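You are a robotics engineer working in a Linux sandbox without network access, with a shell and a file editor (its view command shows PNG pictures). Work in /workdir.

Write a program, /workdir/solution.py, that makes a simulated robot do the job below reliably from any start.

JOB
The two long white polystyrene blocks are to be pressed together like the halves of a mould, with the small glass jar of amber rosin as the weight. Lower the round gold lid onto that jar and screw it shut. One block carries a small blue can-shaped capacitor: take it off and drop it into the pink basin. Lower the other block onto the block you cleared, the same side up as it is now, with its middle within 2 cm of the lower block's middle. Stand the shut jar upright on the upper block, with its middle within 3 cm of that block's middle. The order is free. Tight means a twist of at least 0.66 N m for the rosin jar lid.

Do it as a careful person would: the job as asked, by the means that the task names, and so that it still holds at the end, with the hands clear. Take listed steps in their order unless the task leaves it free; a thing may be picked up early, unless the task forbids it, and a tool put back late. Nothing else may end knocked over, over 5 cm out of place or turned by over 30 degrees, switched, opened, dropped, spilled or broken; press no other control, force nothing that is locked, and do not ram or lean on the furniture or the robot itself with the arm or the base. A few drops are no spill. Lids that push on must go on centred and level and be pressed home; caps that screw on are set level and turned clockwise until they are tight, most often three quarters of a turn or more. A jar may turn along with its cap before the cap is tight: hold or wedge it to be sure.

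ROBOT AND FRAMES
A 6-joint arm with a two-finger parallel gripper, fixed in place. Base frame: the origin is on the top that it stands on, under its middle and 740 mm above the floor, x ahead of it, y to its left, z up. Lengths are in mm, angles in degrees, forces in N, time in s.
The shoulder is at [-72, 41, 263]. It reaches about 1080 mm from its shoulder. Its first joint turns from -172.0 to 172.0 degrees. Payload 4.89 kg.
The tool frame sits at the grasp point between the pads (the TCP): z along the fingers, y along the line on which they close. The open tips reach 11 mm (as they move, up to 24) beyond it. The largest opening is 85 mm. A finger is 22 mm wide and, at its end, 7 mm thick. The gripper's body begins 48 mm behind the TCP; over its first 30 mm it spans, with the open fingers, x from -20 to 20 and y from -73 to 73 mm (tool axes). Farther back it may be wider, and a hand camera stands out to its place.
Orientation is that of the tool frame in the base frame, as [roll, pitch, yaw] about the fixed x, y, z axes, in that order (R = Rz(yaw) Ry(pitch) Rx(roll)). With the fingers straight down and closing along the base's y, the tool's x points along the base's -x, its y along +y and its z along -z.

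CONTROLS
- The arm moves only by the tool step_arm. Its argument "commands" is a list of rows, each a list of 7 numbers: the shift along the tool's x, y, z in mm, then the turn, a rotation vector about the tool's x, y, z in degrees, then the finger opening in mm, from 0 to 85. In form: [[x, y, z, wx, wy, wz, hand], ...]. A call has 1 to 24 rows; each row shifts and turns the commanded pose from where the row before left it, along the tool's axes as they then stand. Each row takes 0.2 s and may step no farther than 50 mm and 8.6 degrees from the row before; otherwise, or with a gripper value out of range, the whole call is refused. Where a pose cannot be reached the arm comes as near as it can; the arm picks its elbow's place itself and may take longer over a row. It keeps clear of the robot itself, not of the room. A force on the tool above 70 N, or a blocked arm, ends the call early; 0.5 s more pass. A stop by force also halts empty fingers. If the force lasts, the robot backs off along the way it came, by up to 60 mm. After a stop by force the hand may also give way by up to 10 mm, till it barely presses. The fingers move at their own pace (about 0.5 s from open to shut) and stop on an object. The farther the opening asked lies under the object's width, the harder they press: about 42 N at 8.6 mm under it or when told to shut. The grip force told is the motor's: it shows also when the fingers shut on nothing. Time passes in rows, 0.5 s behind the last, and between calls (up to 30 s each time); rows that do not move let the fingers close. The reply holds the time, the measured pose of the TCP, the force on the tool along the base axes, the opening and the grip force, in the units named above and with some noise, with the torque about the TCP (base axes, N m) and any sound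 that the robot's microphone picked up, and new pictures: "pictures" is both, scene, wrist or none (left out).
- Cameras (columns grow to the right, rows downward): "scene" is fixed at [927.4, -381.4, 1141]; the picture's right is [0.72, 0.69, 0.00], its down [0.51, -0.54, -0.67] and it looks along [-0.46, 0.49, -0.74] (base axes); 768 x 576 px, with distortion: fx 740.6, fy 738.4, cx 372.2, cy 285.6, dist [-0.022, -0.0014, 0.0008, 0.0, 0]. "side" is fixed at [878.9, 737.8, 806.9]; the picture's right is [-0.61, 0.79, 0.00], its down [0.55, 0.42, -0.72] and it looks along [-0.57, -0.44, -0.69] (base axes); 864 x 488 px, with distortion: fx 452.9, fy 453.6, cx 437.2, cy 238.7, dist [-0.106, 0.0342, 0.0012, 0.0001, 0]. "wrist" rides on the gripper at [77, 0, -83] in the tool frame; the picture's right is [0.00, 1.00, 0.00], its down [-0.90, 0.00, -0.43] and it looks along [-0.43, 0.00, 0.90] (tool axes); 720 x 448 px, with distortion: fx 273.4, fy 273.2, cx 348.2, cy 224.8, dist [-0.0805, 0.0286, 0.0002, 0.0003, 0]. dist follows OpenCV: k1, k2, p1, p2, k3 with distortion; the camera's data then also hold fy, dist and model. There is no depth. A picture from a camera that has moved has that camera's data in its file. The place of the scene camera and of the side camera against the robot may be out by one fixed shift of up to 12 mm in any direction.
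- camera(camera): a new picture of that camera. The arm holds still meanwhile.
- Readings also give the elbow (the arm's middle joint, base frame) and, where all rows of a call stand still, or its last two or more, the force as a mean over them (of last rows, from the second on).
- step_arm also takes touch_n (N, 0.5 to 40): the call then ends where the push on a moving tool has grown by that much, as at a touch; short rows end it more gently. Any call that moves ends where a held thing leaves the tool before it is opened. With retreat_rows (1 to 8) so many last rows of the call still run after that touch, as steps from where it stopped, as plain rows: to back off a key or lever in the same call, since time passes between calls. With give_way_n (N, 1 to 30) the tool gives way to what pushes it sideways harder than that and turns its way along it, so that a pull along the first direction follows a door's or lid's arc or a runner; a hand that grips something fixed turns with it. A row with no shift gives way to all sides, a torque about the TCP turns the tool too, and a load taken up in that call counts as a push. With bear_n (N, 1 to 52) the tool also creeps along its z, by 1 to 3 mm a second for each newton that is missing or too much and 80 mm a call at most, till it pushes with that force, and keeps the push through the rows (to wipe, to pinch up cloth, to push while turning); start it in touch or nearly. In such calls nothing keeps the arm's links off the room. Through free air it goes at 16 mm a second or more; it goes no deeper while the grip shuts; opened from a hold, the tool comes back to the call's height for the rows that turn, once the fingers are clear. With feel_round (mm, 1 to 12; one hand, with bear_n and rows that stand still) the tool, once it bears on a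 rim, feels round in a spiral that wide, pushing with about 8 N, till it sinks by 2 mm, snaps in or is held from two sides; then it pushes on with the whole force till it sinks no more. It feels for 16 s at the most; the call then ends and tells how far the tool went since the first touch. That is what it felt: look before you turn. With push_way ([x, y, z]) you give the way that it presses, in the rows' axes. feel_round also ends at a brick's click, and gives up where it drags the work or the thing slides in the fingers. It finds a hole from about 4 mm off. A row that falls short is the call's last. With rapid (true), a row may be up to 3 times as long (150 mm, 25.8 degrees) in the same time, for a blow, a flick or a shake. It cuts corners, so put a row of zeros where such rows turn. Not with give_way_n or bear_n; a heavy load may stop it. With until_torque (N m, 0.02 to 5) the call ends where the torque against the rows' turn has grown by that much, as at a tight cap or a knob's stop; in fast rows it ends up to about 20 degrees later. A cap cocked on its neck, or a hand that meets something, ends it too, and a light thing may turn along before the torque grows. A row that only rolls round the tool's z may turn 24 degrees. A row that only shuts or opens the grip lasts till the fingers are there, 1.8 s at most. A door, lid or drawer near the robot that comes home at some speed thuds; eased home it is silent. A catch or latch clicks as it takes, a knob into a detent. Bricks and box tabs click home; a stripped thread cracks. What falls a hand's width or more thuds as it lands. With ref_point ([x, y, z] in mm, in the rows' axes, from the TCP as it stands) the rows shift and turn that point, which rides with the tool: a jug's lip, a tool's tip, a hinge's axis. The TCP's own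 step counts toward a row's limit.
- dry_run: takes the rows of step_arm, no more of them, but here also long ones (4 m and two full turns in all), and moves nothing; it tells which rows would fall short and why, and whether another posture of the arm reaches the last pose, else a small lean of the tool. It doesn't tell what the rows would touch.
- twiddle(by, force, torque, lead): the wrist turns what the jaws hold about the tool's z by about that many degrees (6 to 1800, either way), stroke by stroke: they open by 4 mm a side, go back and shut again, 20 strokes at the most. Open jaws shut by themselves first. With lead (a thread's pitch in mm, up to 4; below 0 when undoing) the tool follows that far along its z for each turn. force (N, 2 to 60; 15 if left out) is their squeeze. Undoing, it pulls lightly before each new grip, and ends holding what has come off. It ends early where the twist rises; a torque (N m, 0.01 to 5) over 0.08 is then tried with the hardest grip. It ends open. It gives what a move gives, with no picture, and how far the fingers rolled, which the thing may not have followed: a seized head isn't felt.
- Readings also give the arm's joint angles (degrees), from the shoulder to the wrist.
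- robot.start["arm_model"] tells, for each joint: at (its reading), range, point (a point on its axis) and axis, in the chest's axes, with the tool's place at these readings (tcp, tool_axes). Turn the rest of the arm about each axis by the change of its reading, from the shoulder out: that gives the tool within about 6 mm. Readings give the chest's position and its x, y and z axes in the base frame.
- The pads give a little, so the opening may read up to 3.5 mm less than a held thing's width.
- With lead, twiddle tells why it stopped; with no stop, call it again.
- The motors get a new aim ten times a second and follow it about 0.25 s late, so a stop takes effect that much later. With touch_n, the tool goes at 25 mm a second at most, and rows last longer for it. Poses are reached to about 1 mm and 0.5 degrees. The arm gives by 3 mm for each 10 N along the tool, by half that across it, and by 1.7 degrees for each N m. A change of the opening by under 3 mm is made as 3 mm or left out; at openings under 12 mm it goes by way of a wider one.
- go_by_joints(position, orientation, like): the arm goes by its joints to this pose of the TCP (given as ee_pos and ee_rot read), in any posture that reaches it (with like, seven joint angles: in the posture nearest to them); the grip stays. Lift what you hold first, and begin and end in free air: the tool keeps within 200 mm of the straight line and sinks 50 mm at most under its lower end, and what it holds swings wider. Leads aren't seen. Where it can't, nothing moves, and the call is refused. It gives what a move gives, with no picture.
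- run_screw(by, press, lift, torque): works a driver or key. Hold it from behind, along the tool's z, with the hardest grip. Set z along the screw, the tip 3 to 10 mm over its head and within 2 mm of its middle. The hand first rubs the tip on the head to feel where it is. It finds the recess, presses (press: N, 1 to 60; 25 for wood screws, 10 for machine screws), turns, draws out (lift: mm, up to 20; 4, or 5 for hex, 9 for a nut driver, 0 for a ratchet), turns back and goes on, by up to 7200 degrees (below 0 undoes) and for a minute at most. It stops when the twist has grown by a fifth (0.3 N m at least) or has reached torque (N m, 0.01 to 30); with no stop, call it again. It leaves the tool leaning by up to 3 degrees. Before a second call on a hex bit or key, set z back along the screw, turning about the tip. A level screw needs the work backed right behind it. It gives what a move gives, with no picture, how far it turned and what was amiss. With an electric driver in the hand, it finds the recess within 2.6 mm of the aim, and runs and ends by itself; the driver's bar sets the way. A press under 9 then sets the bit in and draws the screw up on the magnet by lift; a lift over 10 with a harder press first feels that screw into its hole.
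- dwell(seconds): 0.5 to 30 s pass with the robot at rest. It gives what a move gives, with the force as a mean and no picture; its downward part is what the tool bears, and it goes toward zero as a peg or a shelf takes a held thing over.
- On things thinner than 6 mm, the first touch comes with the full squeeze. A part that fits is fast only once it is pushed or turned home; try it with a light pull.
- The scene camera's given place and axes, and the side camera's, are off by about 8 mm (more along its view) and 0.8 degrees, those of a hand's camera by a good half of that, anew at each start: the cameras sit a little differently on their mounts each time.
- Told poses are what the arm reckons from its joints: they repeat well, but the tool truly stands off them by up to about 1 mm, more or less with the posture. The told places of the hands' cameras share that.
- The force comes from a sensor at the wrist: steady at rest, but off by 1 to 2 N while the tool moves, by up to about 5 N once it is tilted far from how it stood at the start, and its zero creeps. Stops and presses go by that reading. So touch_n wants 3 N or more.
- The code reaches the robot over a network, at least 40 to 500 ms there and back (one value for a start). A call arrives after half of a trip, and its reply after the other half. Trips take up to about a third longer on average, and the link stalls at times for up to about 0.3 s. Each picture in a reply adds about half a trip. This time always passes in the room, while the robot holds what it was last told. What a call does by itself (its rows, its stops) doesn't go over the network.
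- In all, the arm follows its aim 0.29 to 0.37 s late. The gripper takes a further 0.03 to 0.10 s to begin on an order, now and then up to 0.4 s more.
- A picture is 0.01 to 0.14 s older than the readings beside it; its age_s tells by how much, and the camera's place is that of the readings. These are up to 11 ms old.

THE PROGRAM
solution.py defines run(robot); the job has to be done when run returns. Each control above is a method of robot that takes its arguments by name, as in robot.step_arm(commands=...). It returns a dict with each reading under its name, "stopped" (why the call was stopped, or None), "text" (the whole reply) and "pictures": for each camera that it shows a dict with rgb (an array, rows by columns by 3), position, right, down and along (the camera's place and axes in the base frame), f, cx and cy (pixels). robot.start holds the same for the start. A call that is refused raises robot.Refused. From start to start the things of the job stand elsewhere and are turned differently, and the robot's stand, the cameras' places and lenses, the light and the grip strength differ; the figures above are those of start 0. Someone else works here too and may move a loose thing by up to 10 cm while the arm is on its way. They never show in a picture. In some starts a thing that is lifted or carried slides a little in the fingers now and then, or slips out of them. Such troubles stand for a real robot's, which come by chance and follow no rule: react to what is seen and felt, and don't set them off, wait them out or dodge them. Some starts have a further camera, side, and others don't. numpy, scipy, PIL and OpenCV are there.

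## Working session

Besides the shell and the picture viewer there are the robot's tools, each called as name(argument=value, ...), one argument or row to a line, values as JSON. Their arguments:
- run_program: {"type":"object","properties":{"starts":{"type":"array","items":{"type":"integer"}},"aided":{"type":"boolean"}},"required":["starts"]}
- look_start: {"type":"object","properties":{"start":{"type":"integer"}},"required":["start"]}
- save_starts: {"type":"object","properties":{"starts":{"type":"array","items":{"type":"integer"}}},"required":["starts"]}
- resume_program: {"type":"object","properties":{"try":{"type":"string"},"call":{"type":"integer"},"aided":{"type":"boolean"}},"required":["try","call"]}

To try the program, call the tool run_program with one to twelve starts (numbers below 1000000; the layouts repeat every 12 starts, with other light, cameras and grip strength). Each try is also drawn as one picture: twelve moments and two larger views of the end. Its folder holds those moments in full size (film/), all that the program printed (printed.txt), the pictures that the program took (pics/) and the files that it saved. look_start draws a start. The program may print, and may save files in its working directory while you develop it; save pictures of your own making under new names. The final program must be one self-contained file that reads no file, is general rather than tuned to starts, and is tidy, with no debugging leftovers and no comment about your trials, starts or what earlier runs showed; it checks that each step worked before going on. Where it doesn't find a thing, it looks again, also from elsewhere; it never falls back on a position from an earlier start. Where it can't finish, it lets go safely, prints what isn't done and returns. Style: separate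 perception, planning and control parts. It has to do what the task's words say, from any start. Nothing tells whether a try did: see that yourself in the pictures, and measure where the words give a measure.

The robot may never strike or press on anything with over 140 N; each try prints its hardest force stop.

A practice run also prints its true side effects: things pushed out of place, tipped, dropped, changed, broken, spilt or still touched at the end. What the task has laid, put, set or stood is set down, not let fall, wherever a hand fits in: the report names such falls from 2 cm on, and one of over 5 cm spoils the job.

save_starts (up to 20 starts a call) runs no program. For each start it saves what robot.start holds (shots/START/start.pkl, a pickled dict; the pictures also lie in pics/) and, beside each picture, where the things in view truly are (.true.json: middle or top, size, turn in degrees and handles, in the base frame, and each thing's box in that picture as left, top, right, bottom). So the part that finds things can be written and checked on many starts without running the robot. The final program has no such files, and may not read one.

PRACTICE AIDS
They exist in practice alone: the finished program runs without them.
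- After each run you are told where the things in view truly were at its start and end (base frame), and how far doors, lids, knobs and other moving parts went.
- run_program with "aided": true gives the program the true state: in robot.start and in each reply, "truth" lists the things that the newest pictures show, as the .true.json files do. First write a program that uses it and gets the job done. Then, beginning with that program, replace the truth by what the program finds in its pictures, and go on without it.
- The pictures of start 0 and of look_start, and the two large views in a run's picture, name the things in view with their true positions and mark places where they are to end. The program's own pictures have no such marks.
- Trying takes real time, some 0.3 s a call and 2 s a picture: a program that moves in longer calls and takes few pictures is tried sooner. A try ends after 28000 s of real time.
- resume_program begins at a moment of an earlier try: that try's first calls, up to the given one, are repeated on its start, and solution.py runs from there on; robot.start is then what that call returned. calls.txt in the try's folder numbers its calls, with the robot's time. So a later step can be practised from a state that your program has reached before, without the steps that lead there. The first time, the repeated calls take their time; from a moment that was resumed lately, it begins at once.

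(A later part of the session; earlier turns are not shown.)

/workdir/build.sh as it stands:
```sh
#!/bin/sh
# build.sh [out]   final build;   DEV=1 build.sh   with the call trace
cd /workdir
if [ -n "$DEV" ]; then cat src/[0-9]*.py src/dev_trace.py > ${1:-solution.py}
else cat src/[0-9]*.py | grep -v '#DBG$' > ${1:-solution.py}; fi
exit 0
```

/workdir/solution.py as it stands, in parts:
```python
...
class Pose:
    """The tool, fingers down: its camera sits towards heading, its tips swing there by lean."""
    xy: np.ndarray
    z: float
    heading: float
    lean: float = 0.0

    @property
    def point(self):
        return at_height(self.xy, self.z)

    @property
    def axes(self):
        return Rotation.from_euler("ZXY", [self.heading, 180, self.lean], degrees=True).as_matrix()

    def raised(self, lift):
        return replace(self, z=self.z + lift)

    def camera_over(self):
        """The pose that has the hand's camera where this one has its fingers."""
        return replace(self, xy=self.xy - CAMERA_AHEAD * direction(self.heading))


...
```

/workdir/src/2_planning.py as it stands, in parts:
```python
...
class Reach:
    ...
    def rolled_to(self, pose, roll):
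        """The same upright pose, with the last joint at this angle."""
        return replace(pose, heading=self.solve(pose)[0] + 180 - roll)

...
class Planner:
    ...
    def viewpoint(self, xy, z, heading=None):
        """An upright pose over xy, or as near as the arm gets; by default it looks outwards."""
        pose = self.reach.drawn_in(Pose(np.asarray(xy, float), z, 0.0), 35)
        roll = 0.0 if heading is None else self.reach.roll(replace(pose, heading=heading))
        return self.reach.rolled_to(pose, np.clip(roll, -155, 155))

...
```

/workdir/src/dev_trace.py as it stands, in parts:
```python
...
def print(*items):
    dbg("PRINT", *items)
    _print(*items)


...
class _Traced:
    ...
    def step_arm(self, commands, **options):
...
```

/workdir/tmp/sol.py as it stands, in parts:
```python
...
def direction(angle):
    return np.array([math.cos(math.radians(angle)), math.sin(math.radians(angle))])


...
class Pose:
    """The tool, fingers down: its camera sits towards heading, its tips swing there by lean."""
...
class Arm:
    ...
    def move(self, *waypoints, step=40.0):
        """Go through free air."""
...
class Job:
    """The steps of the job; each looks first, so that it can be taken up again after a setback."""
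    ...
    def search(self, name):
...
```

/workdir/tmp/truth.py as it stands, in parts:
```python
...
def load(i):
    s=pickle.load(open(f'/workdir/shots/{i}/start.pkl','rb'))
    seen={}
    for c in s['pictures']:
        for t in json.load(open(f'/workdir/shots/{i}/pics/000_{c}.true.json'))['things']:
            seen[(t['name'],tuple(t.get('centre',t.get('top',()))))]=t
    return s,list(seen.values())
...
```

resume_program(
  try="048_start223",
  call=101,
)

```text
start 223: the program ran to its end; ended at 196 s after 0 calls; force stops 0; side effects: rosin jar/cap is still touched; picture: runs/051_start223/film.png
truly, at the start (base frame, mm): rosin jar middle [590.0, -715.0, 21.0], turned 136.0 degrees; dead capacitor middle [544.0, -544.0, 108.0], turned 135.0 degrees; scrap basin middle [152.0, -569.0, 52.0], turned 135.0 degrees; polystyrene packing block middle [301.0, -234.0, 45.0], turned 135.0 degrees; polystyrene packing block middle [544.0, -544.0, 45.0], turned 135.0 degrees
truly, at the end (base frame, mm): rosin jar middle [640.0, -639.0, 21.0], turned 135.0 degrees; dead capacitor middle [137.0, -537.0, 22.0], turned 13.0 degrees; scrap basin middle [152.0, -569.0, 52.0], turned 135.0 degrees; polystyrene packing block middle [301.0, -234.0, 45.0], turned 135.0 degrees; polystyrene packing block middle [544.0, -544.0, 45.0], turned 135.0 degrees; rosin jar lid middle [640.0, -636.0, 46.0], turned -145.0 degrees; memory stick middle [426.0, -660.0, 35.0], turned 135.0 degrees; usb hub middle [407.0, -640.0, 9.0], turned 135.0 degrees; reversing camera lead middle [523.0, -924.0, 4.0]; up arrow key middle [546.0, -964.0, 14.0], slid to -0.0 (shut 0.0, open 1.0); slash key middle [536.0, -966.0, 14.0], slid to -0.0 (shut 0.0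, open 1.0); enter key middle [558.0, -975.0, 14.0], slid to -0.0 (shut 0.0, open 1.0); close bracket key middle [527.0, -968.0, 14.0], slid to -0.0 (shut 0.0, open 1.0); forward arrow key middle [548.0, -975.0, 14.0], slid to -0.0 (shut 0.0, open 1.0); touch screen middle [337.0, -819.0, 25.0], turned 131.0 degrees; equals key middle [517.0, -970.0, 14.0], slid to -0.0 (shut 0.0, open 1.0)
truly, parts that move: up arrow key slides from 0 (shut) to 1 (open) mm: -0 at the start, -0 to -0 on the way, -0 at the end; slash key slides from 0 (shut) to 1 (open) mm: -0 at the start, -0 to -0 on the way, -0 at the end; enter key slides from 0 (shut) to 1 (open) mm: -0 at the start, -0 to -0 on the way, -0 at the end; close bracket key slides from 0 (shut) to 1 (open) mm: -0 at the start, -0 to -0 on the way, -0 at the end; forward arrow key slides from 0 (shut) to 1 (open) mm: -0 at the start, -0 to -0 on the way, -0 at the end; equals key slides from 0 (shut) to 1 (open) mm: -0 at the start, -0 to -0 on the way, -0 at the end
{'time_s': 195.5, 'ee_pos': [639.0, -636.7, 60.2], 'ee_rot': [-179.8, -0.3, -137.1], 'contact_force': [-0.3, -0.7, 10.2], 'torque': [0.01, 0.23, 0.02], 'opening': 56.8, 'grasp_force': 24.7, 'stopped': None}
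```

resume_program(
  try="048_start223",
  call=104,
)

```text
start 223: the program ran to its end; ended at 199 s after 0 calls; force stops 0; side effects: rosin jar/cap is still touched; picture: runs/052_start223/film.png
truly, at the start (base frame, mm): rosin jar middle [590.0, -715.0, 21.0], turned 136.0 degrees; dead capacitor middle [544.0, -544.0, 108.0], turned 135.0 degrees; scrap basin middle [152.0, -569.0, 52.0], turned 135.0 degrees; polystyrene packing block middle [301.0, -234.0, 45.0], turned 135.0 degrees; polystyrene packing block middle [544.0, -544.0, 45.0], turned 135.0 degrees
truly, at the end (base frame, mm): rosin jar middle [640.0, -639.0, 21.0], turned 135.0 degrees; dead capacitor middle [137.0, -537.0, 22.0], turned 13.0 degrees; scrap basin middle [152.0, -569.0, 52.0], turned 135.0 degrees; polystyrene packing block middle [301.0, -234.0, 45.0], turned 135.0 degrees; polystyrene packing block middle [544.0, -544.0, 45.0], turned 135.0 degrees; rosin jar lid middle [640.0, -635.0, 57.0], turned -144.0 degrees; memory stick middle [426.0, -660.0, 35.0], turned 135.0 degrees; usb hub middle [407.0, -640.0, 9.0], turned 135.0 degrees; reversing camera lead middle [523.0, -924.0, 4.0]; up arrow key middle [546.0, -964.0, 14.0], slid to -0.0 (shut 0.0, open 1.0); slash key middle [536.0, -966.0, 14.0], slid to -0.0 (shut 0.0, open 1.0); enter key middle [558.0, -975.0, 14.0], slid to -0.0 (shut 0.0, open 1.0); close bracket key middle [527.0, -968.0, 14.0], slid to -0.0 (shut 0.0, open 1.0); forward arrow key middle [548.0, -975.0, 14.0], slid to -0.0 (shut 0.0, open 1.0); touch screen middle [337.0, -819.0, 25.0], turned 131.0 degrees; equals key middle [517.0, -970.0, 14.0], slid to -0.0 (shut 0.0, open 1.0)
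truly, parts that move: up arrow key slides from 0 (shut) to 1 (open) mm: -0 at the start, -0 to -0 on the way, -0 at the end; slash key slides from 0 (shut) to 1 (open) mm: -0 at the start, -0 to -0 on the way, -0 at the end; enter key slides from 0 (shut) to 1 (open) mm: -0 at the start, -0 to -0 on the way, -0 at the end; close bracket key slides from 0 (shut) to 1 (open) mm: -0 at the start, -0 to -0 on the way, -0 at the end; forward arrow key slides from 0 (shut) to 1 (open) mm: -0 at the start, -0 to -0 on the way, -0 at the end; equals key slides from 0 (shut) to 1 (open) mm: -0 at the start, -0 to -0 on the way, -0 at the end
{'time_s': 199.4, 'ee_pos': [638.8, -635.3, 71.3], 'ee_rot': [-179.9, -0.2, -136.6], 'contact_force': [0.6, 0.2, -0.7], 'torque': [-0.03, 0.09, 0.02], 'opening': 56.8, 'grasp_force': 24.6, 'stopped': None}
```

```bash
cd /workdir && ./build.sh && cmp solution.py tmp/good_048.py && echo restored; grep -h "lid on" runs/*/trace.txt | awk '{print $NF}' | tr -d ']' | sort -n | uniq -c | tr '\n' ';'; echo; grep -H "feel " runs/*/trace.txt | grep '#' | cut -c1-220; python - <<'E'
from PIL import Image, ImageDraw
import json,glob
d='runs/048_start223/pics/'
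names=['218','220','223','226','228','230','232','246']
W,H=480,299
im=Image.new('RGB',(W*4,H*2))
for i,n in enumerate(names):
    a=Image.open(d+n+'_wrist.png').resize((W,H))
    j=json.load(open(d+n+'_wrist.json'))
    ImageDraw.Draw(a).text((4,4),n+' '+str([round(x) for x in j['position']]),fill=(255,255,0))
    im.paste(a,((i%4)*W,(i//4)*H))
im.save('tmp/m1.png')
E
sed -n 186,261p runs/048_start223/calls.txt | sed 's/ s step_arm/s/;s/ s camera/C/' | tr '\n' ';'
```

```text
restored
      2 -1.6;      1 -1.5;      1 -1.4;      2 -1.1;      1 -0.9;      1 -0.8;      1 -0.7;      3 -0.6;      1 -0.5;      7 -0.4;      9 -0.3;     12 -0.2;      7 -0.1;     12 ;      4 blocks.;      5 0.1;      4 0.2;      1 0.3;      1 2.3;      1 4.1;      1 4.3;      2 4.5;      2 4.6;      1 4.7;      3 4.8;      2 4.9;      2 5.1;      5 5.2;      6 5.3;     12 5.4;      7 5.5;      7 5.6;      2 5.7;      1 5.8;      1 7.8;
runs/031_start10/trace.txt:#   feel 
runs/031_start4/trace.txt:#   feel stopped in row 3: it sank and bears again, or is held from two sides; the commanded pose is now the measured one
runs/034_start10/trace.txt:#   feel None
runs/034_start4/trace.txt:#   feel stopped in row 3: it sank and bears again, or is held from two sides; the commanded pose is now the measured one
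runs/034_start7/trace.txt:#   feel None
runs/035_start120/trace.txt:#   feel stopped in row 3: it sank and bears again, or is held from two sides; the commanded pose is now the measured one
runs/035_start123/trace.txt:#   feel stopped in row 3: it sank and bears again, or is held from two sides; the commanded pose is now the measured one
runs/035_start124/trace.txt:#   feel stopped in row 3: it sank and bears again, or is held from two sides; the commanded pose is now the measured one
runs/035_start126/trace.txt:#   feel None
runs/035_start129/trace.txt:#   feel None
runs/035_start130/trace.txt:#   feel stopped in row 3: it sank and bears again, or is held from two sides; the commanded pose is now the measured one
runs/035_start131/trace.txt:#   feel stopped in row 3: it sank and bears again, or is held from two sides; the commanded pose is now the measured one
runs/036_start125/trace.txt:#   feel stopped in row 3: it sank and bears again, or is held from two sides; the commanded pose is now the measured one
runs/036_start127/trace.txt:#   feel None
runs/036_start133/trace.txt:#   feel None
runs/036_start134/trace.txt:#   feel None
runs/036_start135/trace.txt:#   feel None
runs/036_start137/trace.txt:#   feel stopped in row 3: it sank and bears again, or is held from two sides; the commanded pose is now the measured one
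runs/036_start138/trace.txt:#   feel None
runs/036_start139/trace.txt:#   feel stopped in row 3: it sank and bears again, or is held from two sides; the commanded pose is now the measured one
runs/036_start140/trace.txt:#   feel stopped in row 3: it sank and bears again, or is held from two sides; the commanded pose is now the measured one
runs/036_start141/trace.txt:#   feel stopped in row 3: it sank and bears again, or is held from two sides; the commanded pose is now the measured one
runs/041_start127/trace.txt:#   feel None
runs/041_start137/trace.txt:#   feel None
runs/041_start142/trace.txt:#   feel stopped in row 3: it sank and bears again, or is held from two sides; the commanded pose is now the measured one
runs/041_start143/trace.txt:#   feel stopped in row 3: it sank and bears again, or is held from two sides; the commanded pose is now the measured one
runs/041_start144/trace.txt:#   feel stopped in row 3: it sank and bears again, or is held from two sides; the commanded pose is now the measured one
runs/041_start146/trace.txt:#   feel stopped in row 3: it sank and bears again, or is held from two sides; the commanded pose is now the measured one
runs/041_start147/trace.txt:#   feel None
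runs/041_start149/trace.txt:#   feel stopped in row 3: it sank and bears again, or is held from two sides; the commanded pose is now the measured one
runs/041_start150/trace.txt:#   feel stopped in row 3: it sank and bears again, or is held from two sides; the commanded pose is now the measured one
runs/042_start157/trace.txt:#   feel stopped in row 3: it sank and bears again, or is held from two sides; the commanded pose is now the measured one
runs/042_start158/trace.txt:#   feel stopped in row 3: it sank and bears again, or is held from two sides; the commanded pose is now the measured one
runs/042_start159/trace.txt:#   feel None
runs/042_start160/trace.txt:#   feel None
runs/042_start161/trace.txt:#   feel stopped in row 3: it sank and bears again, or is held from two sides; the commanded pose is now the measured one
runs/042_start163/trace.txt:#   feel stopped in row 3: it sank and bears again, or is held from two sides; the commanded pose is now the measured one
runs/042_start164/trace.txt:#   feel stopped in row 3: it sank and bears again, or is held from two sides; the commanded pose is now the measured one
runs/042_start167/trace.txt:#   feel None
runs/043_start157/trace.txt:#   feel None
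runs/043_start168/trace.txt:#   feel None
runs/043_start170/trace.txt:#   feel stopped in row 3: it sank and bears again, or is held from two sides; the commanded pose is now the measured one
runs/043_start172/trace.txt:#   feel None
runs/043_start174/trace.txt:#   feel stopped in row 3: it sank and bears again, or is held from two sides; the commanded pose is now the measured one
runs/043_start175/trace.txt:#   feel stopped in row 3: it sank and bears again, or is held from two sides; the commanded pose is now the measured one
runs/043_start176/trace.txt:#   feel None
runs/043_start177/trace.txt:#   feel stopped in row 3: it sank and bears again, or is held from two sides; the commanded pose is now the measured one
runs/044_start157/trace.txt:#   feel stopped in row 3: it sank and bears again, or is held from two sides; the commanded pose is now the measured one
runs/044_start174/trace.txt:#   feel stopped in row 3: it sank and bears again, or is held from two sides; the commanded pose is now the measured one
runs/044_start177/trace.txt:#   feel stopped in row 3: it sank and bears again, or is held from two sides; the commanded pose is now the measured one
runs/045_start157/trace.txt:#   feel stopped in row 3: it sank and bears again, or is held from two sides; the commanded pose is now the measured one
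runs/045_start174/trace.txt:#   feel stopped in row 3: it sank and bears again, or is held from two sides; the commanded pose is now the measured one
runs/045_start177/trace.txt:#   feel stopped in row 3: it sank and bears again, or is held from two sides; the commanded pose is now the measured one
runs/047_start182/trace.txt:#   feel stopped in row 3: it sank and bears again, or is held from two sides; the commanded pose is now the measured one
runs/047_start187/trace.txt:#   feel None
186 319.0C;187 320.6s;188 320.7C;189 324.6s;190 324.7C;191 325.1C;192 325.2C;193 325.4C;194 330.1s;195 330.2C;196 331.5s;197 331.6C;198 332.8s;199 332.9C;200 334.0s;201 334.9s;202 335.8s;203 336.8s;204 337.7s;205 338.6s;206 339.5s;207 340.4s;208 341.3s;209 342.2s;210 343.5s;211 344.5s;212 344.6C;213 345.7s;214 346.7s;215 347.6s;216 348.5s;217 349.4s;218 350.3s;219 351.2s;220 352.2s;221 353.1s;222 354.0s;223 355.3s;224 356.3s;225 356.4C;226 357.6s;227 358.5s;228 359.5s;229 360.4s;230 361.3s;231 362.2s;232 363.1s;233 364.0s;234 364.9s;235 365.8s;236 367.1s;237 368.2s;238 368.3C;239 369.4s;240 370.3s;241 371.2s;242 372.1s;243 373.1s;244 373.9s;245 374.9s;246 375.9s;247 376.8s;248 377.7s;249 379.0s;250 380.0s;251 380.1C;252 381.2s;253 382.3s;254 383.2s;255 384.1s;256 385.0s;257 385.9s;258 386.8s;259 387.8s;260 388.7s;261 389.6s;
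```

View /workdir/tmp/m1.png

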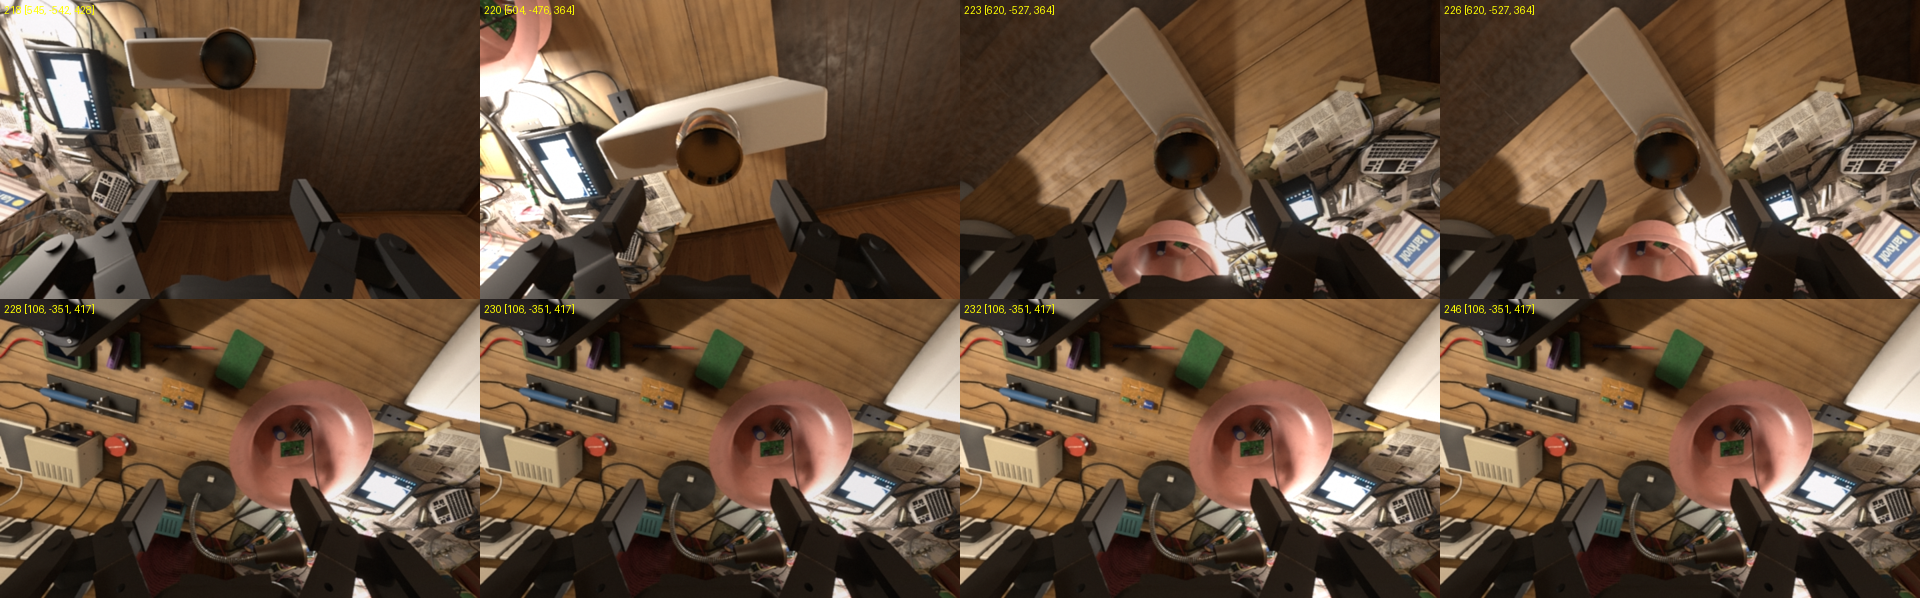

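```bash
cd /workdir && cat > solution.py <<'E'
def run(robot):
    print(robot.start["text"][:1500])
    for row in ([0, 0, -20, 0, 0, 0, 85], [20, 0, 0, 0, 0, 0, 85]):
        print(robot.step_arm(commands=[row] * 2)["text"][:900])
E
```

```text
(no output)
```

resume_program(
  try="048_start223",
  call=196,
)

```text
start 223: the program ran to its end; ended at 318 s after 2 calls; force stops 1, the hardest at 70 N; side effects: none; picture: runs/053_start223/film.png
truly, at the start (base frame, mm): rosin jar middle [590.0, -715.0, 21.0], turned 136.0 degrees; dead capacitor middle [544.0, -544.0, 108.0], turned 135.0 degrees; scrap basin middle [152.0, -569.0, 52.0], turned 135.0 degrees; polystyrene packing block middle [301.0, -234.0, 45.0], turned 135.0 degrees; polystyrene packing block middle [544.0, -544.0, 45.0], turned 135.0 degrees
truly, at the end (base frame, mm): rosin jar middle [640.0, -639.0, 21.0], turned 135.0 degrees; dead capacitor middle [137.0, -537.0, 22.0], turned 13.0 degrees; scrap basin middle [152.0, -569.0, 52.0], turned 135.0 degrees; polystyrene packing block middle [301.0, -234.0, 45.0], turned 135.0 degrees; polystyrene packing block middle [544.0, -544.0, 45.0], turned 135.0 degrees; rosin jar lid middle [641.0, -638.0, 46.0], turned -180.0 degrees; memory stick middle [426.0, -660.0, 35.0], turned 135.0 degrees; usb hub middle [407.0, -640.0, 9.0], turned 135.0 degrees; reversing camera lead middle [523.0, -924.0, 4.0]; touch screen middle [337.0, -819.0, 25.0], turned 131.0 degrees; up arrow key middle [546.0, -964.0, 14.0], slid to -0.0 (shut 0.0, open 1.0); slash key middle [536.0, -966.0, 14.0], slid to -0.0 (shut 0.0, open 1.0); close bracket key middle [527.0, -968.0, 14.0], slid to -0.0 (shut 0.0, open 1.0);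 enter key middle [558.0, -975.0, 14.0], slid to -0.0 (shut 0.0, open 1.0); equals key middle [517.0, -970.0, 14.0], slid to -0.0 (shut 0.0, open 1.0); forward arrow key middle [548.0, -975.0, 14.0], slid to -0.0 (shut 0.0, open 1.0)
truly, parts that move: up arrow key slides from 0 (shut) to 1 (open) mm: -0 at the start, -0 to -0 on the way, -0 at the end; slash key slides from 0 (shut) to 1 (open) mm: -0 at the start, -0 to -0 on the way, -0 at the end; enter key slides from 0 (shut) to 1 (open) mm: -0 at the start, -0 to -0 on the way, -0 at the end; close bracket key slides from 0 (shut) to 1 (open) mm: -0 at the start, -0 to -0 on the way, -0 at the end; forward arrow key slides from 0 (shut) to 1 (open) mm: -0 at the start, -0 to -0 on the way, -0 at the end; equals key slides from 0 (shut) to 1 (open) mm: -0 at the start, -0 to -0 on the way, -0 at the end; quote key slides from 0 (shut) to 1 (open) mm: -0 at the start, -0 to -0 on the way, -0 at the end
time_s: 316.3
ee_pos: [622.3, -681.4, 290.1]
ee_rot: [-179.1, -0.6, -178.0]
contact_force: [-0.2, 0.4, 0.7]
torque: [-0.04, -0.02, 0.01]
opening: 84.4
grasp_force: 0.0
joint angles: [-59.0, 70.1, 0.0, 1.5, 72.1, 90.9, -61.0]
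elbow: [271.9, -339.0, 408.1]
out of reach, approached as far as the arm can: row 1 (row 1: joint 3 at its end (1 is at the shoulder); short by 35.0 mm and 0.0 degrees)
joints allow a turn about the tool's z of: [230.0, -110.0]
chest position: [-0.1, -0.1, 262.8]
chest axes: [[1.0, 0.0, 0.0], [0.0, 1.0, 0.0], [0.0, 0.0, 1.0]]
stops so far: 1, the hardest at 70 N
time_s: 317.2
ee_pos: [620.6, -680.0, 299.2]
ee_rot: [-178.8, -0.3, -178.0]
contact_force: [-0.3, -0.1, 0.3]
torque: [0.04, -0.06, 0.0]
opening: 84.4
grasp_force: 0.1
joint angles: [-59.0, 67.6, 0.0, 5.3, 73.9, 90.8, -61.0]
elbow: [268.0, -333.0, 425.0]
out of reach, approached as far as the arm can: row 1 (row 1: joint 3 at its end (1 is at the shoulder); short by 11.0 mm and 0.0 degrees)
joints allow a turn about the tool's z of: [230.0, -110.0]
chest position: [-0.1, -0.1, 262.8]
chest axes: [[1.0, 0.0, 0.0], [0.0, 1.0, 0.0], [0.0, 0.0, 1.0]]
stops so far: 1, the hardest at 70 N
time_s: 318.3
ee_pos: [581.1, -681.9, 299.2]
ee_rot: [-178.8, -0.1, -178.0]
contact_force: [1.4, -0.1, 0.5]
torque: [0.01, 0.2, -0.01]
opening: 84.4
grasp_force: 0.0
joint angles: [-61.4, 56.4, 0.0, 27.6, 85.0, 90.7, -63.4]
elbow: [236.0, -306.9, 497.8]
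joints allow a turn about the tool's z of: [230.0, -110.0]
chest position: [-0.1, -0.1, 262.8]
chest axes: [[1.0, 0.0, 0.0], [0.0, 1.0, 0.0], [0.0, 0.0, 1.0]]
stops so far: 1, the hardest at 70 N
```

```bash
cd /workdir && ./build.sh && cmp solution.py tmp/good_048.py && echo restored
```

```text
restored
```

```bash
cd /workdir && cat runs/048_start223/pics/228_wrist.json; echo; for n in 218 220 223 226 228 230 232 246 259 273 287; do python -c "
import json;j=json.load(open('runs/048_start223/pics/${n}_wrist.json'));print('$n',[round(x,1) for x in j['position']],[round(x,3) for x in j['right']],[round(x,3) for x in j['along']])"; done; ls shots | head -50 | tr '\n' ' '; python - <<'E'
import pickle
s=pickle.load(open('/workdir/shots/7/start.pkl','rb'))
print({k:v for k,v in s.items() if k not in('pictures','text','truth')})
E
```

```text
{"position": [105.6, -351.3, 417.1], "right": [0.8833, -0.4689, 0.0008], "down": [-0.4237, -0.7975, 0.4295], "along": [-0.2007, -0.3796, -0.9031], "f": 273.4, "cx": 348.2, "cy": 224.8, "fy": 273.2, "dist": [-0.0805, 0.0286, 0.0002, 0.0003, 0], "model": "radial", "age_s": 0.025}
218 [545.0, -541.6, 427.8] [0.717, 0.697, -0.0] [0.299, -0.308, -0.903]
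220 [503.8, -476.5, 364.3] [0.855, 0.519, -0.003] [0.221, -0.37, -0.902]
223 [620.2, -526.7, 363.7] [0.195, -0.981, -0.002] [-0.424, -0.082, -0.902]
226 [620.1, -526.6, 363.7] [0.196, -0.981, -0.002] [-0.424, -0.083, -0.902]
228 [105.6, -351.3, 417.1] [0.883, -0.469, 0.001] [-0.201, -0.38, -0.903]
230 [105.6, -351.4, 417.2] [0.883, -0.469, 0.002] [-0.2, -0.38, -0.903]
232 [105.6, -351.4, 417.2] [0.883, -0.469, 0.002] [-0.2, -0.38, -0.903]
246 [105.6, -351.4, 417.2] [0.883, -0.469, 0.002] [-0.2, -0.38, -0.903]
259 [105.6, -351.4, 417.2] [0.883, -0.469, 0.002] [-0.2, -0.38, -0.903]
273 [105.6, -351.4, 417.2] [0.883, -0.469, 0.002] [-0.2, -0.38, -0.903]
287 [105.6, -351.4, 417.2] [0.883, -0.469, 0.002] [-0.2, -0.38, -0.903]
0 1 10 11 12 13 14 15 16 17 18 19 2 20 21 22 23 24 25 26 27 28 29 3 30 31 32 33 34 35 36 37 38 39 4 5 6 7 8 9 {'stopped': None, 'time_s': 0.0, 'ee_pos': [340.5, -464.7, 381.3], 'ee_rot': [-180.0, 0.0, -180.0], 'contact_force': [0.0, 0.0, 0.0], 'torque': [0.0, 0.0, 0.0], 'opening': 85.1, 'grasp_force': 0.0, 'joint angles': [-73.2, 5.3, 0.0, 93.9, 99.2, 90.0, -73.2], 'elbow': [77.8, -35.1, 686.0], 'chest position': [0.1, -0.0, 262.9], 'chest axes': [[1.0, 0.0, 0.0], [0.0, 1.0, 0.0], [0.0, 0.0, 1.0]], 'arm_model': {'at': [-73.2, 5.28, 0.0, 93.94, 99.23, 90.0, -73.17], 'range': [[-170.0, 170.0], [-95.0, 112.0], [0.0, 0.0], [2.0, 164.0], [-66.0, 273.0], [-170.0, 170.0], [-175.0, 175.0]], 'point': [[60.0, 0.0, 0.0], [192.1, 39.9, 0.0], [192.1, 39.9, 0.0], [78.0, -35.4, 423.2], [189.9, -405.8, 360.4], [311.5, -369.1, 360.4], [340.4, -464.9, 260.4]], 'axis': [[0.0, 0.0, 1.0], [0.9573, 0.2891, 0.0], [0.0, 0.0, 0.0], [0.9573, 0.2891, 0.0], [-0.9573, -0.2891, 0.0], [-0.2891, 0.9573, -0.0001], [0.0, -0.0001, -1.0]], 'slides': [False, False, False, False, False, False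, False], 'tcp': [340.4, -464.9, 118.4], 'tool_axes': [[-1.0, 0.0005, 0.0], [0.0005, 1.0, -0.0001], [0.0, -0.0001, -1.0]]}}
```

```bash
cd /workdir && ./build.sh && cat >> solution.py <<'E'


def run(robot):
    job = Job(robot)
    for xy in ((69, -419), (20, -410), (-70, -480), (150, -415)):
        job.arm.move(job.planner.viewpoint(np.array(xy, float), 340.0))
        print(xy, robot and job.arm.state["text"][:700].replace("\n", " | "))
E
```

```text
(no output)
```

run_program(
  starts=[223],
  aided=true,
)

```text
start 223: the program ran to its end; ended at 7 s after 4 calls; force stops 0; side effects: none; picture: runs/054_start223/film.png
truly, at the start (base frame, mm): rosin jar middle [590.0, -715.0, 21.0], turned 136.0 degrees; dead capacitor middle [544.0, -544.0, 108.0], turned 135.0 degrees; scrap basin middle [152.0, -569.0, 52.0], turned 135.0 degrees; polystyrene packing block middle [301.0, -234.0, 45.0], turned 135.0 degrees; polystyrene packing block middle [544.0, -544.0, 45.0], turned 135.0 degrees
truly, at the end (base frame, mm): rosin jar middle [590.0, -715.0, 21.0], turned 136.0 degrees; dead capacitor middle [544.0, -544.0, 108.0], turned 135.0 degrees; scrap basin middle [152.0, -569.0, 52.0], turned 135.0 degrees; polystyrene packing block middle [301.0, -234.0, 45.0], turned 135.0 degrees; polystyrene packing block middle [544.0, -544.0, 45.0], turned 135.0 degrees; sponge middle [124.0, -357.0, 16.0]; old heat sink middle [188.0, -554.0, 13.0], turned 120.0 degrees; black wire offcut middle [165.0, -668.0, 63.0]; spliced wire with shrink sleeve middle [37.0, -281.0, 3.0], turned 149.0 degrees; relay board middle [-21.0, -361.0, 10.0], turned 135.0 degrees; scrap circuit board middle [152.0, -600.0, 9.0], turned 160.0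 degrees; lamp switch middle [-64.0, -566.0, 33.0], slid to 12.0 (shut 0.0, open 12.0); gooseneck lamp middle [-43.0, -650.0, 99.0], turned 135.0 degrees; lithium cell middle [-52.0, -238.0, 9.0], turned -127.0 degrees; hub cable middle [226.0, -674.0, 7.0]; lithium cell middle [-37.0, -178.0, 9.0], turned 147.0 degrees
truly, parts that move: lamp switch slides from 0 (shut) to 12 (open) mm: 12 at the start, 12 to 12 on the way, 12 at the end
(69, -419) time_s: 3.5 | ee_pos: [70.0, -418.2, 340.3] | ee_rot: [-179.9, 0.1, 72.9] | contact_force: [0.3, -0.2, -0.1] | torque: [0.02, 0.05, 0.0] | opening: 85.1 | grasp_force: 0.0 | joint angles: [-107.3, -11.3, 0.0, 115.8, 104.5, 90.1, -0.1] | elbow: [90.9, 78.0, 680.1] | joints allow a turn about the tool's z of: [170.0, -170.0] | chest position: [-0.1, -0.1, 262.8] | chest axes: [[1.0, -0.0001, 0.0], [0.0001, 1.0, 0.0], [0.0, 0.0, 1.0]]
(20, -410) time_s: 4.4 | ee_pos: [70.5, -418.3, 340.2] | ee_rot: [-179.8, 0.1, 73.0] | contact_force: [0.9, -0.2, 0.2] | torque: [0.03, 0.13, 0.0] | opening: 85.1 | grasp_force: 0.1 | joint angles: [-107.1, -11.3, 0.0, 115.7, 104.6, 90.2, -0.1] | elbow: [91.0, 77.1, 680.0] | out of reach, approached as far as the arm can: row 1 (row 1: the arm would meet the robot's body; short by 25.0 mm and 4.0 degrees) | joints allow a turn about the tool's z of: [170.0, -170.0] | chest position: [-0.1, -0.1, 262.8] | chest axes: [[1.0, 0.0, 0.0], [0.0, 1.0, 0.0], [0.0, 0.0, 1.0]]
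(-70, -480) time_s: 5.3 | ee_pos: [69.7, -419.3, 340.2] | ee_rot: [-179.8, 0.1, 73.0] | contact_force: [0.3, -0.1, 0.1] | torque: [0.01, 0.02, 0.0] | opening: 85.1 | grasp_force: 0.0 | joint angles: [-107.2, -11.2, 0.0, 115.7, 104.6, 90.2, -0.2] | elbow: [91.0, 77.1, 680.0] | out of reach, approached as far as the arm can: row 1 (row 1: the arm would meet the robot's body; short by 28.0 mm and 3.0 degrees) | joints allow a turn about the tool's z of: [170.0, -170.0] | chest position: [-0.1, -0.1, 262.8] | chest axes: [[1.0, 0.0, 0.0], [0.0, 1.0, 0.0], [0.0, 0.0, 1.0]]
(150, -415) time_s: 6.7 | ee_pos: [149.8, -415.2, 339.8] | ee_rot: [-179.9, 0.0, 83.7] | contact_force: [-0.2, -0.9, 0.4] | torque: [0.13, -0.07, 0.0] | opening: 85.1 | grasp_force: 0.1 | joint angles: [-96.2, -10.3, 0.0, 115.0, 104.7, 90.1, 0.1] | elbow: [75.1, 74.8, 681.0] | joints allow a turn about the tool's z of: [170.0, -170.0] | chest position: [-0.1, -0.1, 262.8] | chest axes: [[1.0, 0.0, 0.0], [0.0, 1.0, 0.0], [0.0, 0.0, 1.0]]
```

```bash
cd /workdir && ./build.sh && cmp solution.py tmp/good_048.py && echo restored
```

```text
restored
```

```bash
cd /workdir && ./build.sh && cat >> solution.py <<'E'


def run(robot):
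    import re
    job = Job(robot)
    reach, arm = job.reach, job.arm
    def at(swing, radius, z):
        b = swing + math.degrees(math.asin(reach.SIDE_STEP / radius))
        return reach.rolled_to(Pose(reach.foot + radius * direction(b), z, 0.0), 0.0)
    first = True
    for sign, s0 in ((-1, -60), (1, 60)):
        arm.move(at(s0, 520, 380))
        for radius in (300, 400, 500, 650, 800):
            out = []
            for z in (60, 200, 340):
                swings = [s0 + sign * 5 * k for k in range(22)]
                poses = [at(s, radius, z) for s in swings]
                point, axes, rows = arm.pose.point, arm.axes, []
                for pose in poses:
                    turn = Rotation.from_matrix(axes.T @ pose.axes).as_rotvec(degrees=True)
                    rows.append([float(v) for v in (*(axes.T @ (pose.point - point)), *turn, 85)])
                    point, axes = pose.point, pose.axes
                text = robot.dry_run(commands=rows)["text"]
                if first:
                    print(text[:500]); first = False
                m = re.search(r"row (\d+): ([^;]*)", text)
                out.append((z, swings[int(m.group(1)) - 1], m.group(2)[:34]) if m else (z, None))
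            print(sign, radius, out)
E
```

```text
(no output)
```

run_program(
  starts=[221],
  aided=true,
)

```text
start 221: the program ran to its end; ended at 18 s after 33 calls; force stops 0; side effects: none; picture: runs/055_start221/film.png
truly, at the start (base frame, mm): rosin jar middle [786.0, 93.0, 21.0], turned 1.0 degrees; dead capacitor middle [670.0, 0.0, 108.0], turned 180.0 degrees; scrap basin middle [410.0, -295.0, 52.0], turned 180.0 degrees; polystyrene packing block middle [460.0, 4.0, 45.0], turned -180.0 degrees; polystyrene packing block middle [670.0, 0.0, 45.0], turned -180.0 degrees; old heat sink middle [425.0, -259.0, 13.0], turned 165.0 degrees; black wire offcut middle [489.0, -355.0, 63.0]; memory stick middle [668.0, -165.0, 35.0], turned 180.0 degrees; sponge middle [240.0, -165.0, 16.0]; scrap circuit board middle [432.0, -317.0, 9.0], turned -155.0 degrees; usb hub middle [640.0, -165.0, 9.0], turned 180.0 degrees; hub cable middle [536.0, -316.0, 7.0]
truly, at the end (base frame, mm): rosin jar middle [786.0, 93.0, 21.0], turned 1.0 degrees; dead capacitor middle [670.0, 0.0, 108.0], turned 180.0 degrees; scrap basin middle [410.0, -295.0, 52.0], turned 180.0 degrees; polystyrene packing block middle [460.0, 4.0, 45.0], turned -180.0 degrees; polystyrene packing block middle [670.0, 0.0, 45.0], turned -180.0 degrees
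would fall short: row 12, 13, 14, 15, 16, 17, 18, 19, 20, 21, 22 (row 12: the arm would meet the robot's body; short by 16.0 mm and 3.0 degrees; no clear posture reaches the last pose from here)
-1 300 [(60, -115, "the arm would meet the robot's bod"), (200, -115, "the arm would meet the robot's bod"), (340, -115, "the arm would meet the robot's bod")]
-1 400 [(60, -110, "the arm would meet the robot's bod"), (200, -110, "the arm would meet the robot's bod"), (340, -110, "the arm would meet the robot's bod")]
-1 500 [(60, -110, "the arm would meet the robot's bod"), (200, -120, "the arm would meet the robot's bod"), (340, -120, "the arm would meet the robot's bod")]
-1 650 [(60, -120, "the arm would meet the robot's bod"), (200, -115, "the arm would meet the robot's bod"), (340, -110, "the arm would meet the robot's bod")]
-1 800 [(60, -155, "the arm would meet the robot's bod"), (200, -125, "the arm would meet the robot's bod"), (340, -120, "the arm would meet the robot's bod")]
1 300 [(60, 125, "the arm would meet the robot's bod"), (200, 60, "the arm would meet the robot's bod"), (340, 60, "the arm would meet the robot's bod")]
1 400 [(60, 130, "the arm would meet the robot's bod"), (200, 105, "the arm would meet the robot's bod"), (340, 80, "the arm would meet the robot's bod")]
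1 500 [(60, 130, "the arm would meet the robot's bod"), (200, 125, "the arm would meet the robot's bod"), (340, 120, "the arm would meet the robot's bod")]
1 650 [(60, 125, "the arm would meet the robot's bod"), (200, 130, "the arm would meet the robot's bod"), (340, 130, "the arm would meet the robot's bod")]
1 800 [(60, 125, "the arm would meet the robot's bod"), (200, 125, "the arm would meet the robot's bod"), (340, 125, "the arm would meet the robot's bod")]
```

```bash
cd /workdir && ./build.sh && cmp solution.py tmp/good_048.py && echo restored
```

```text
restored
```

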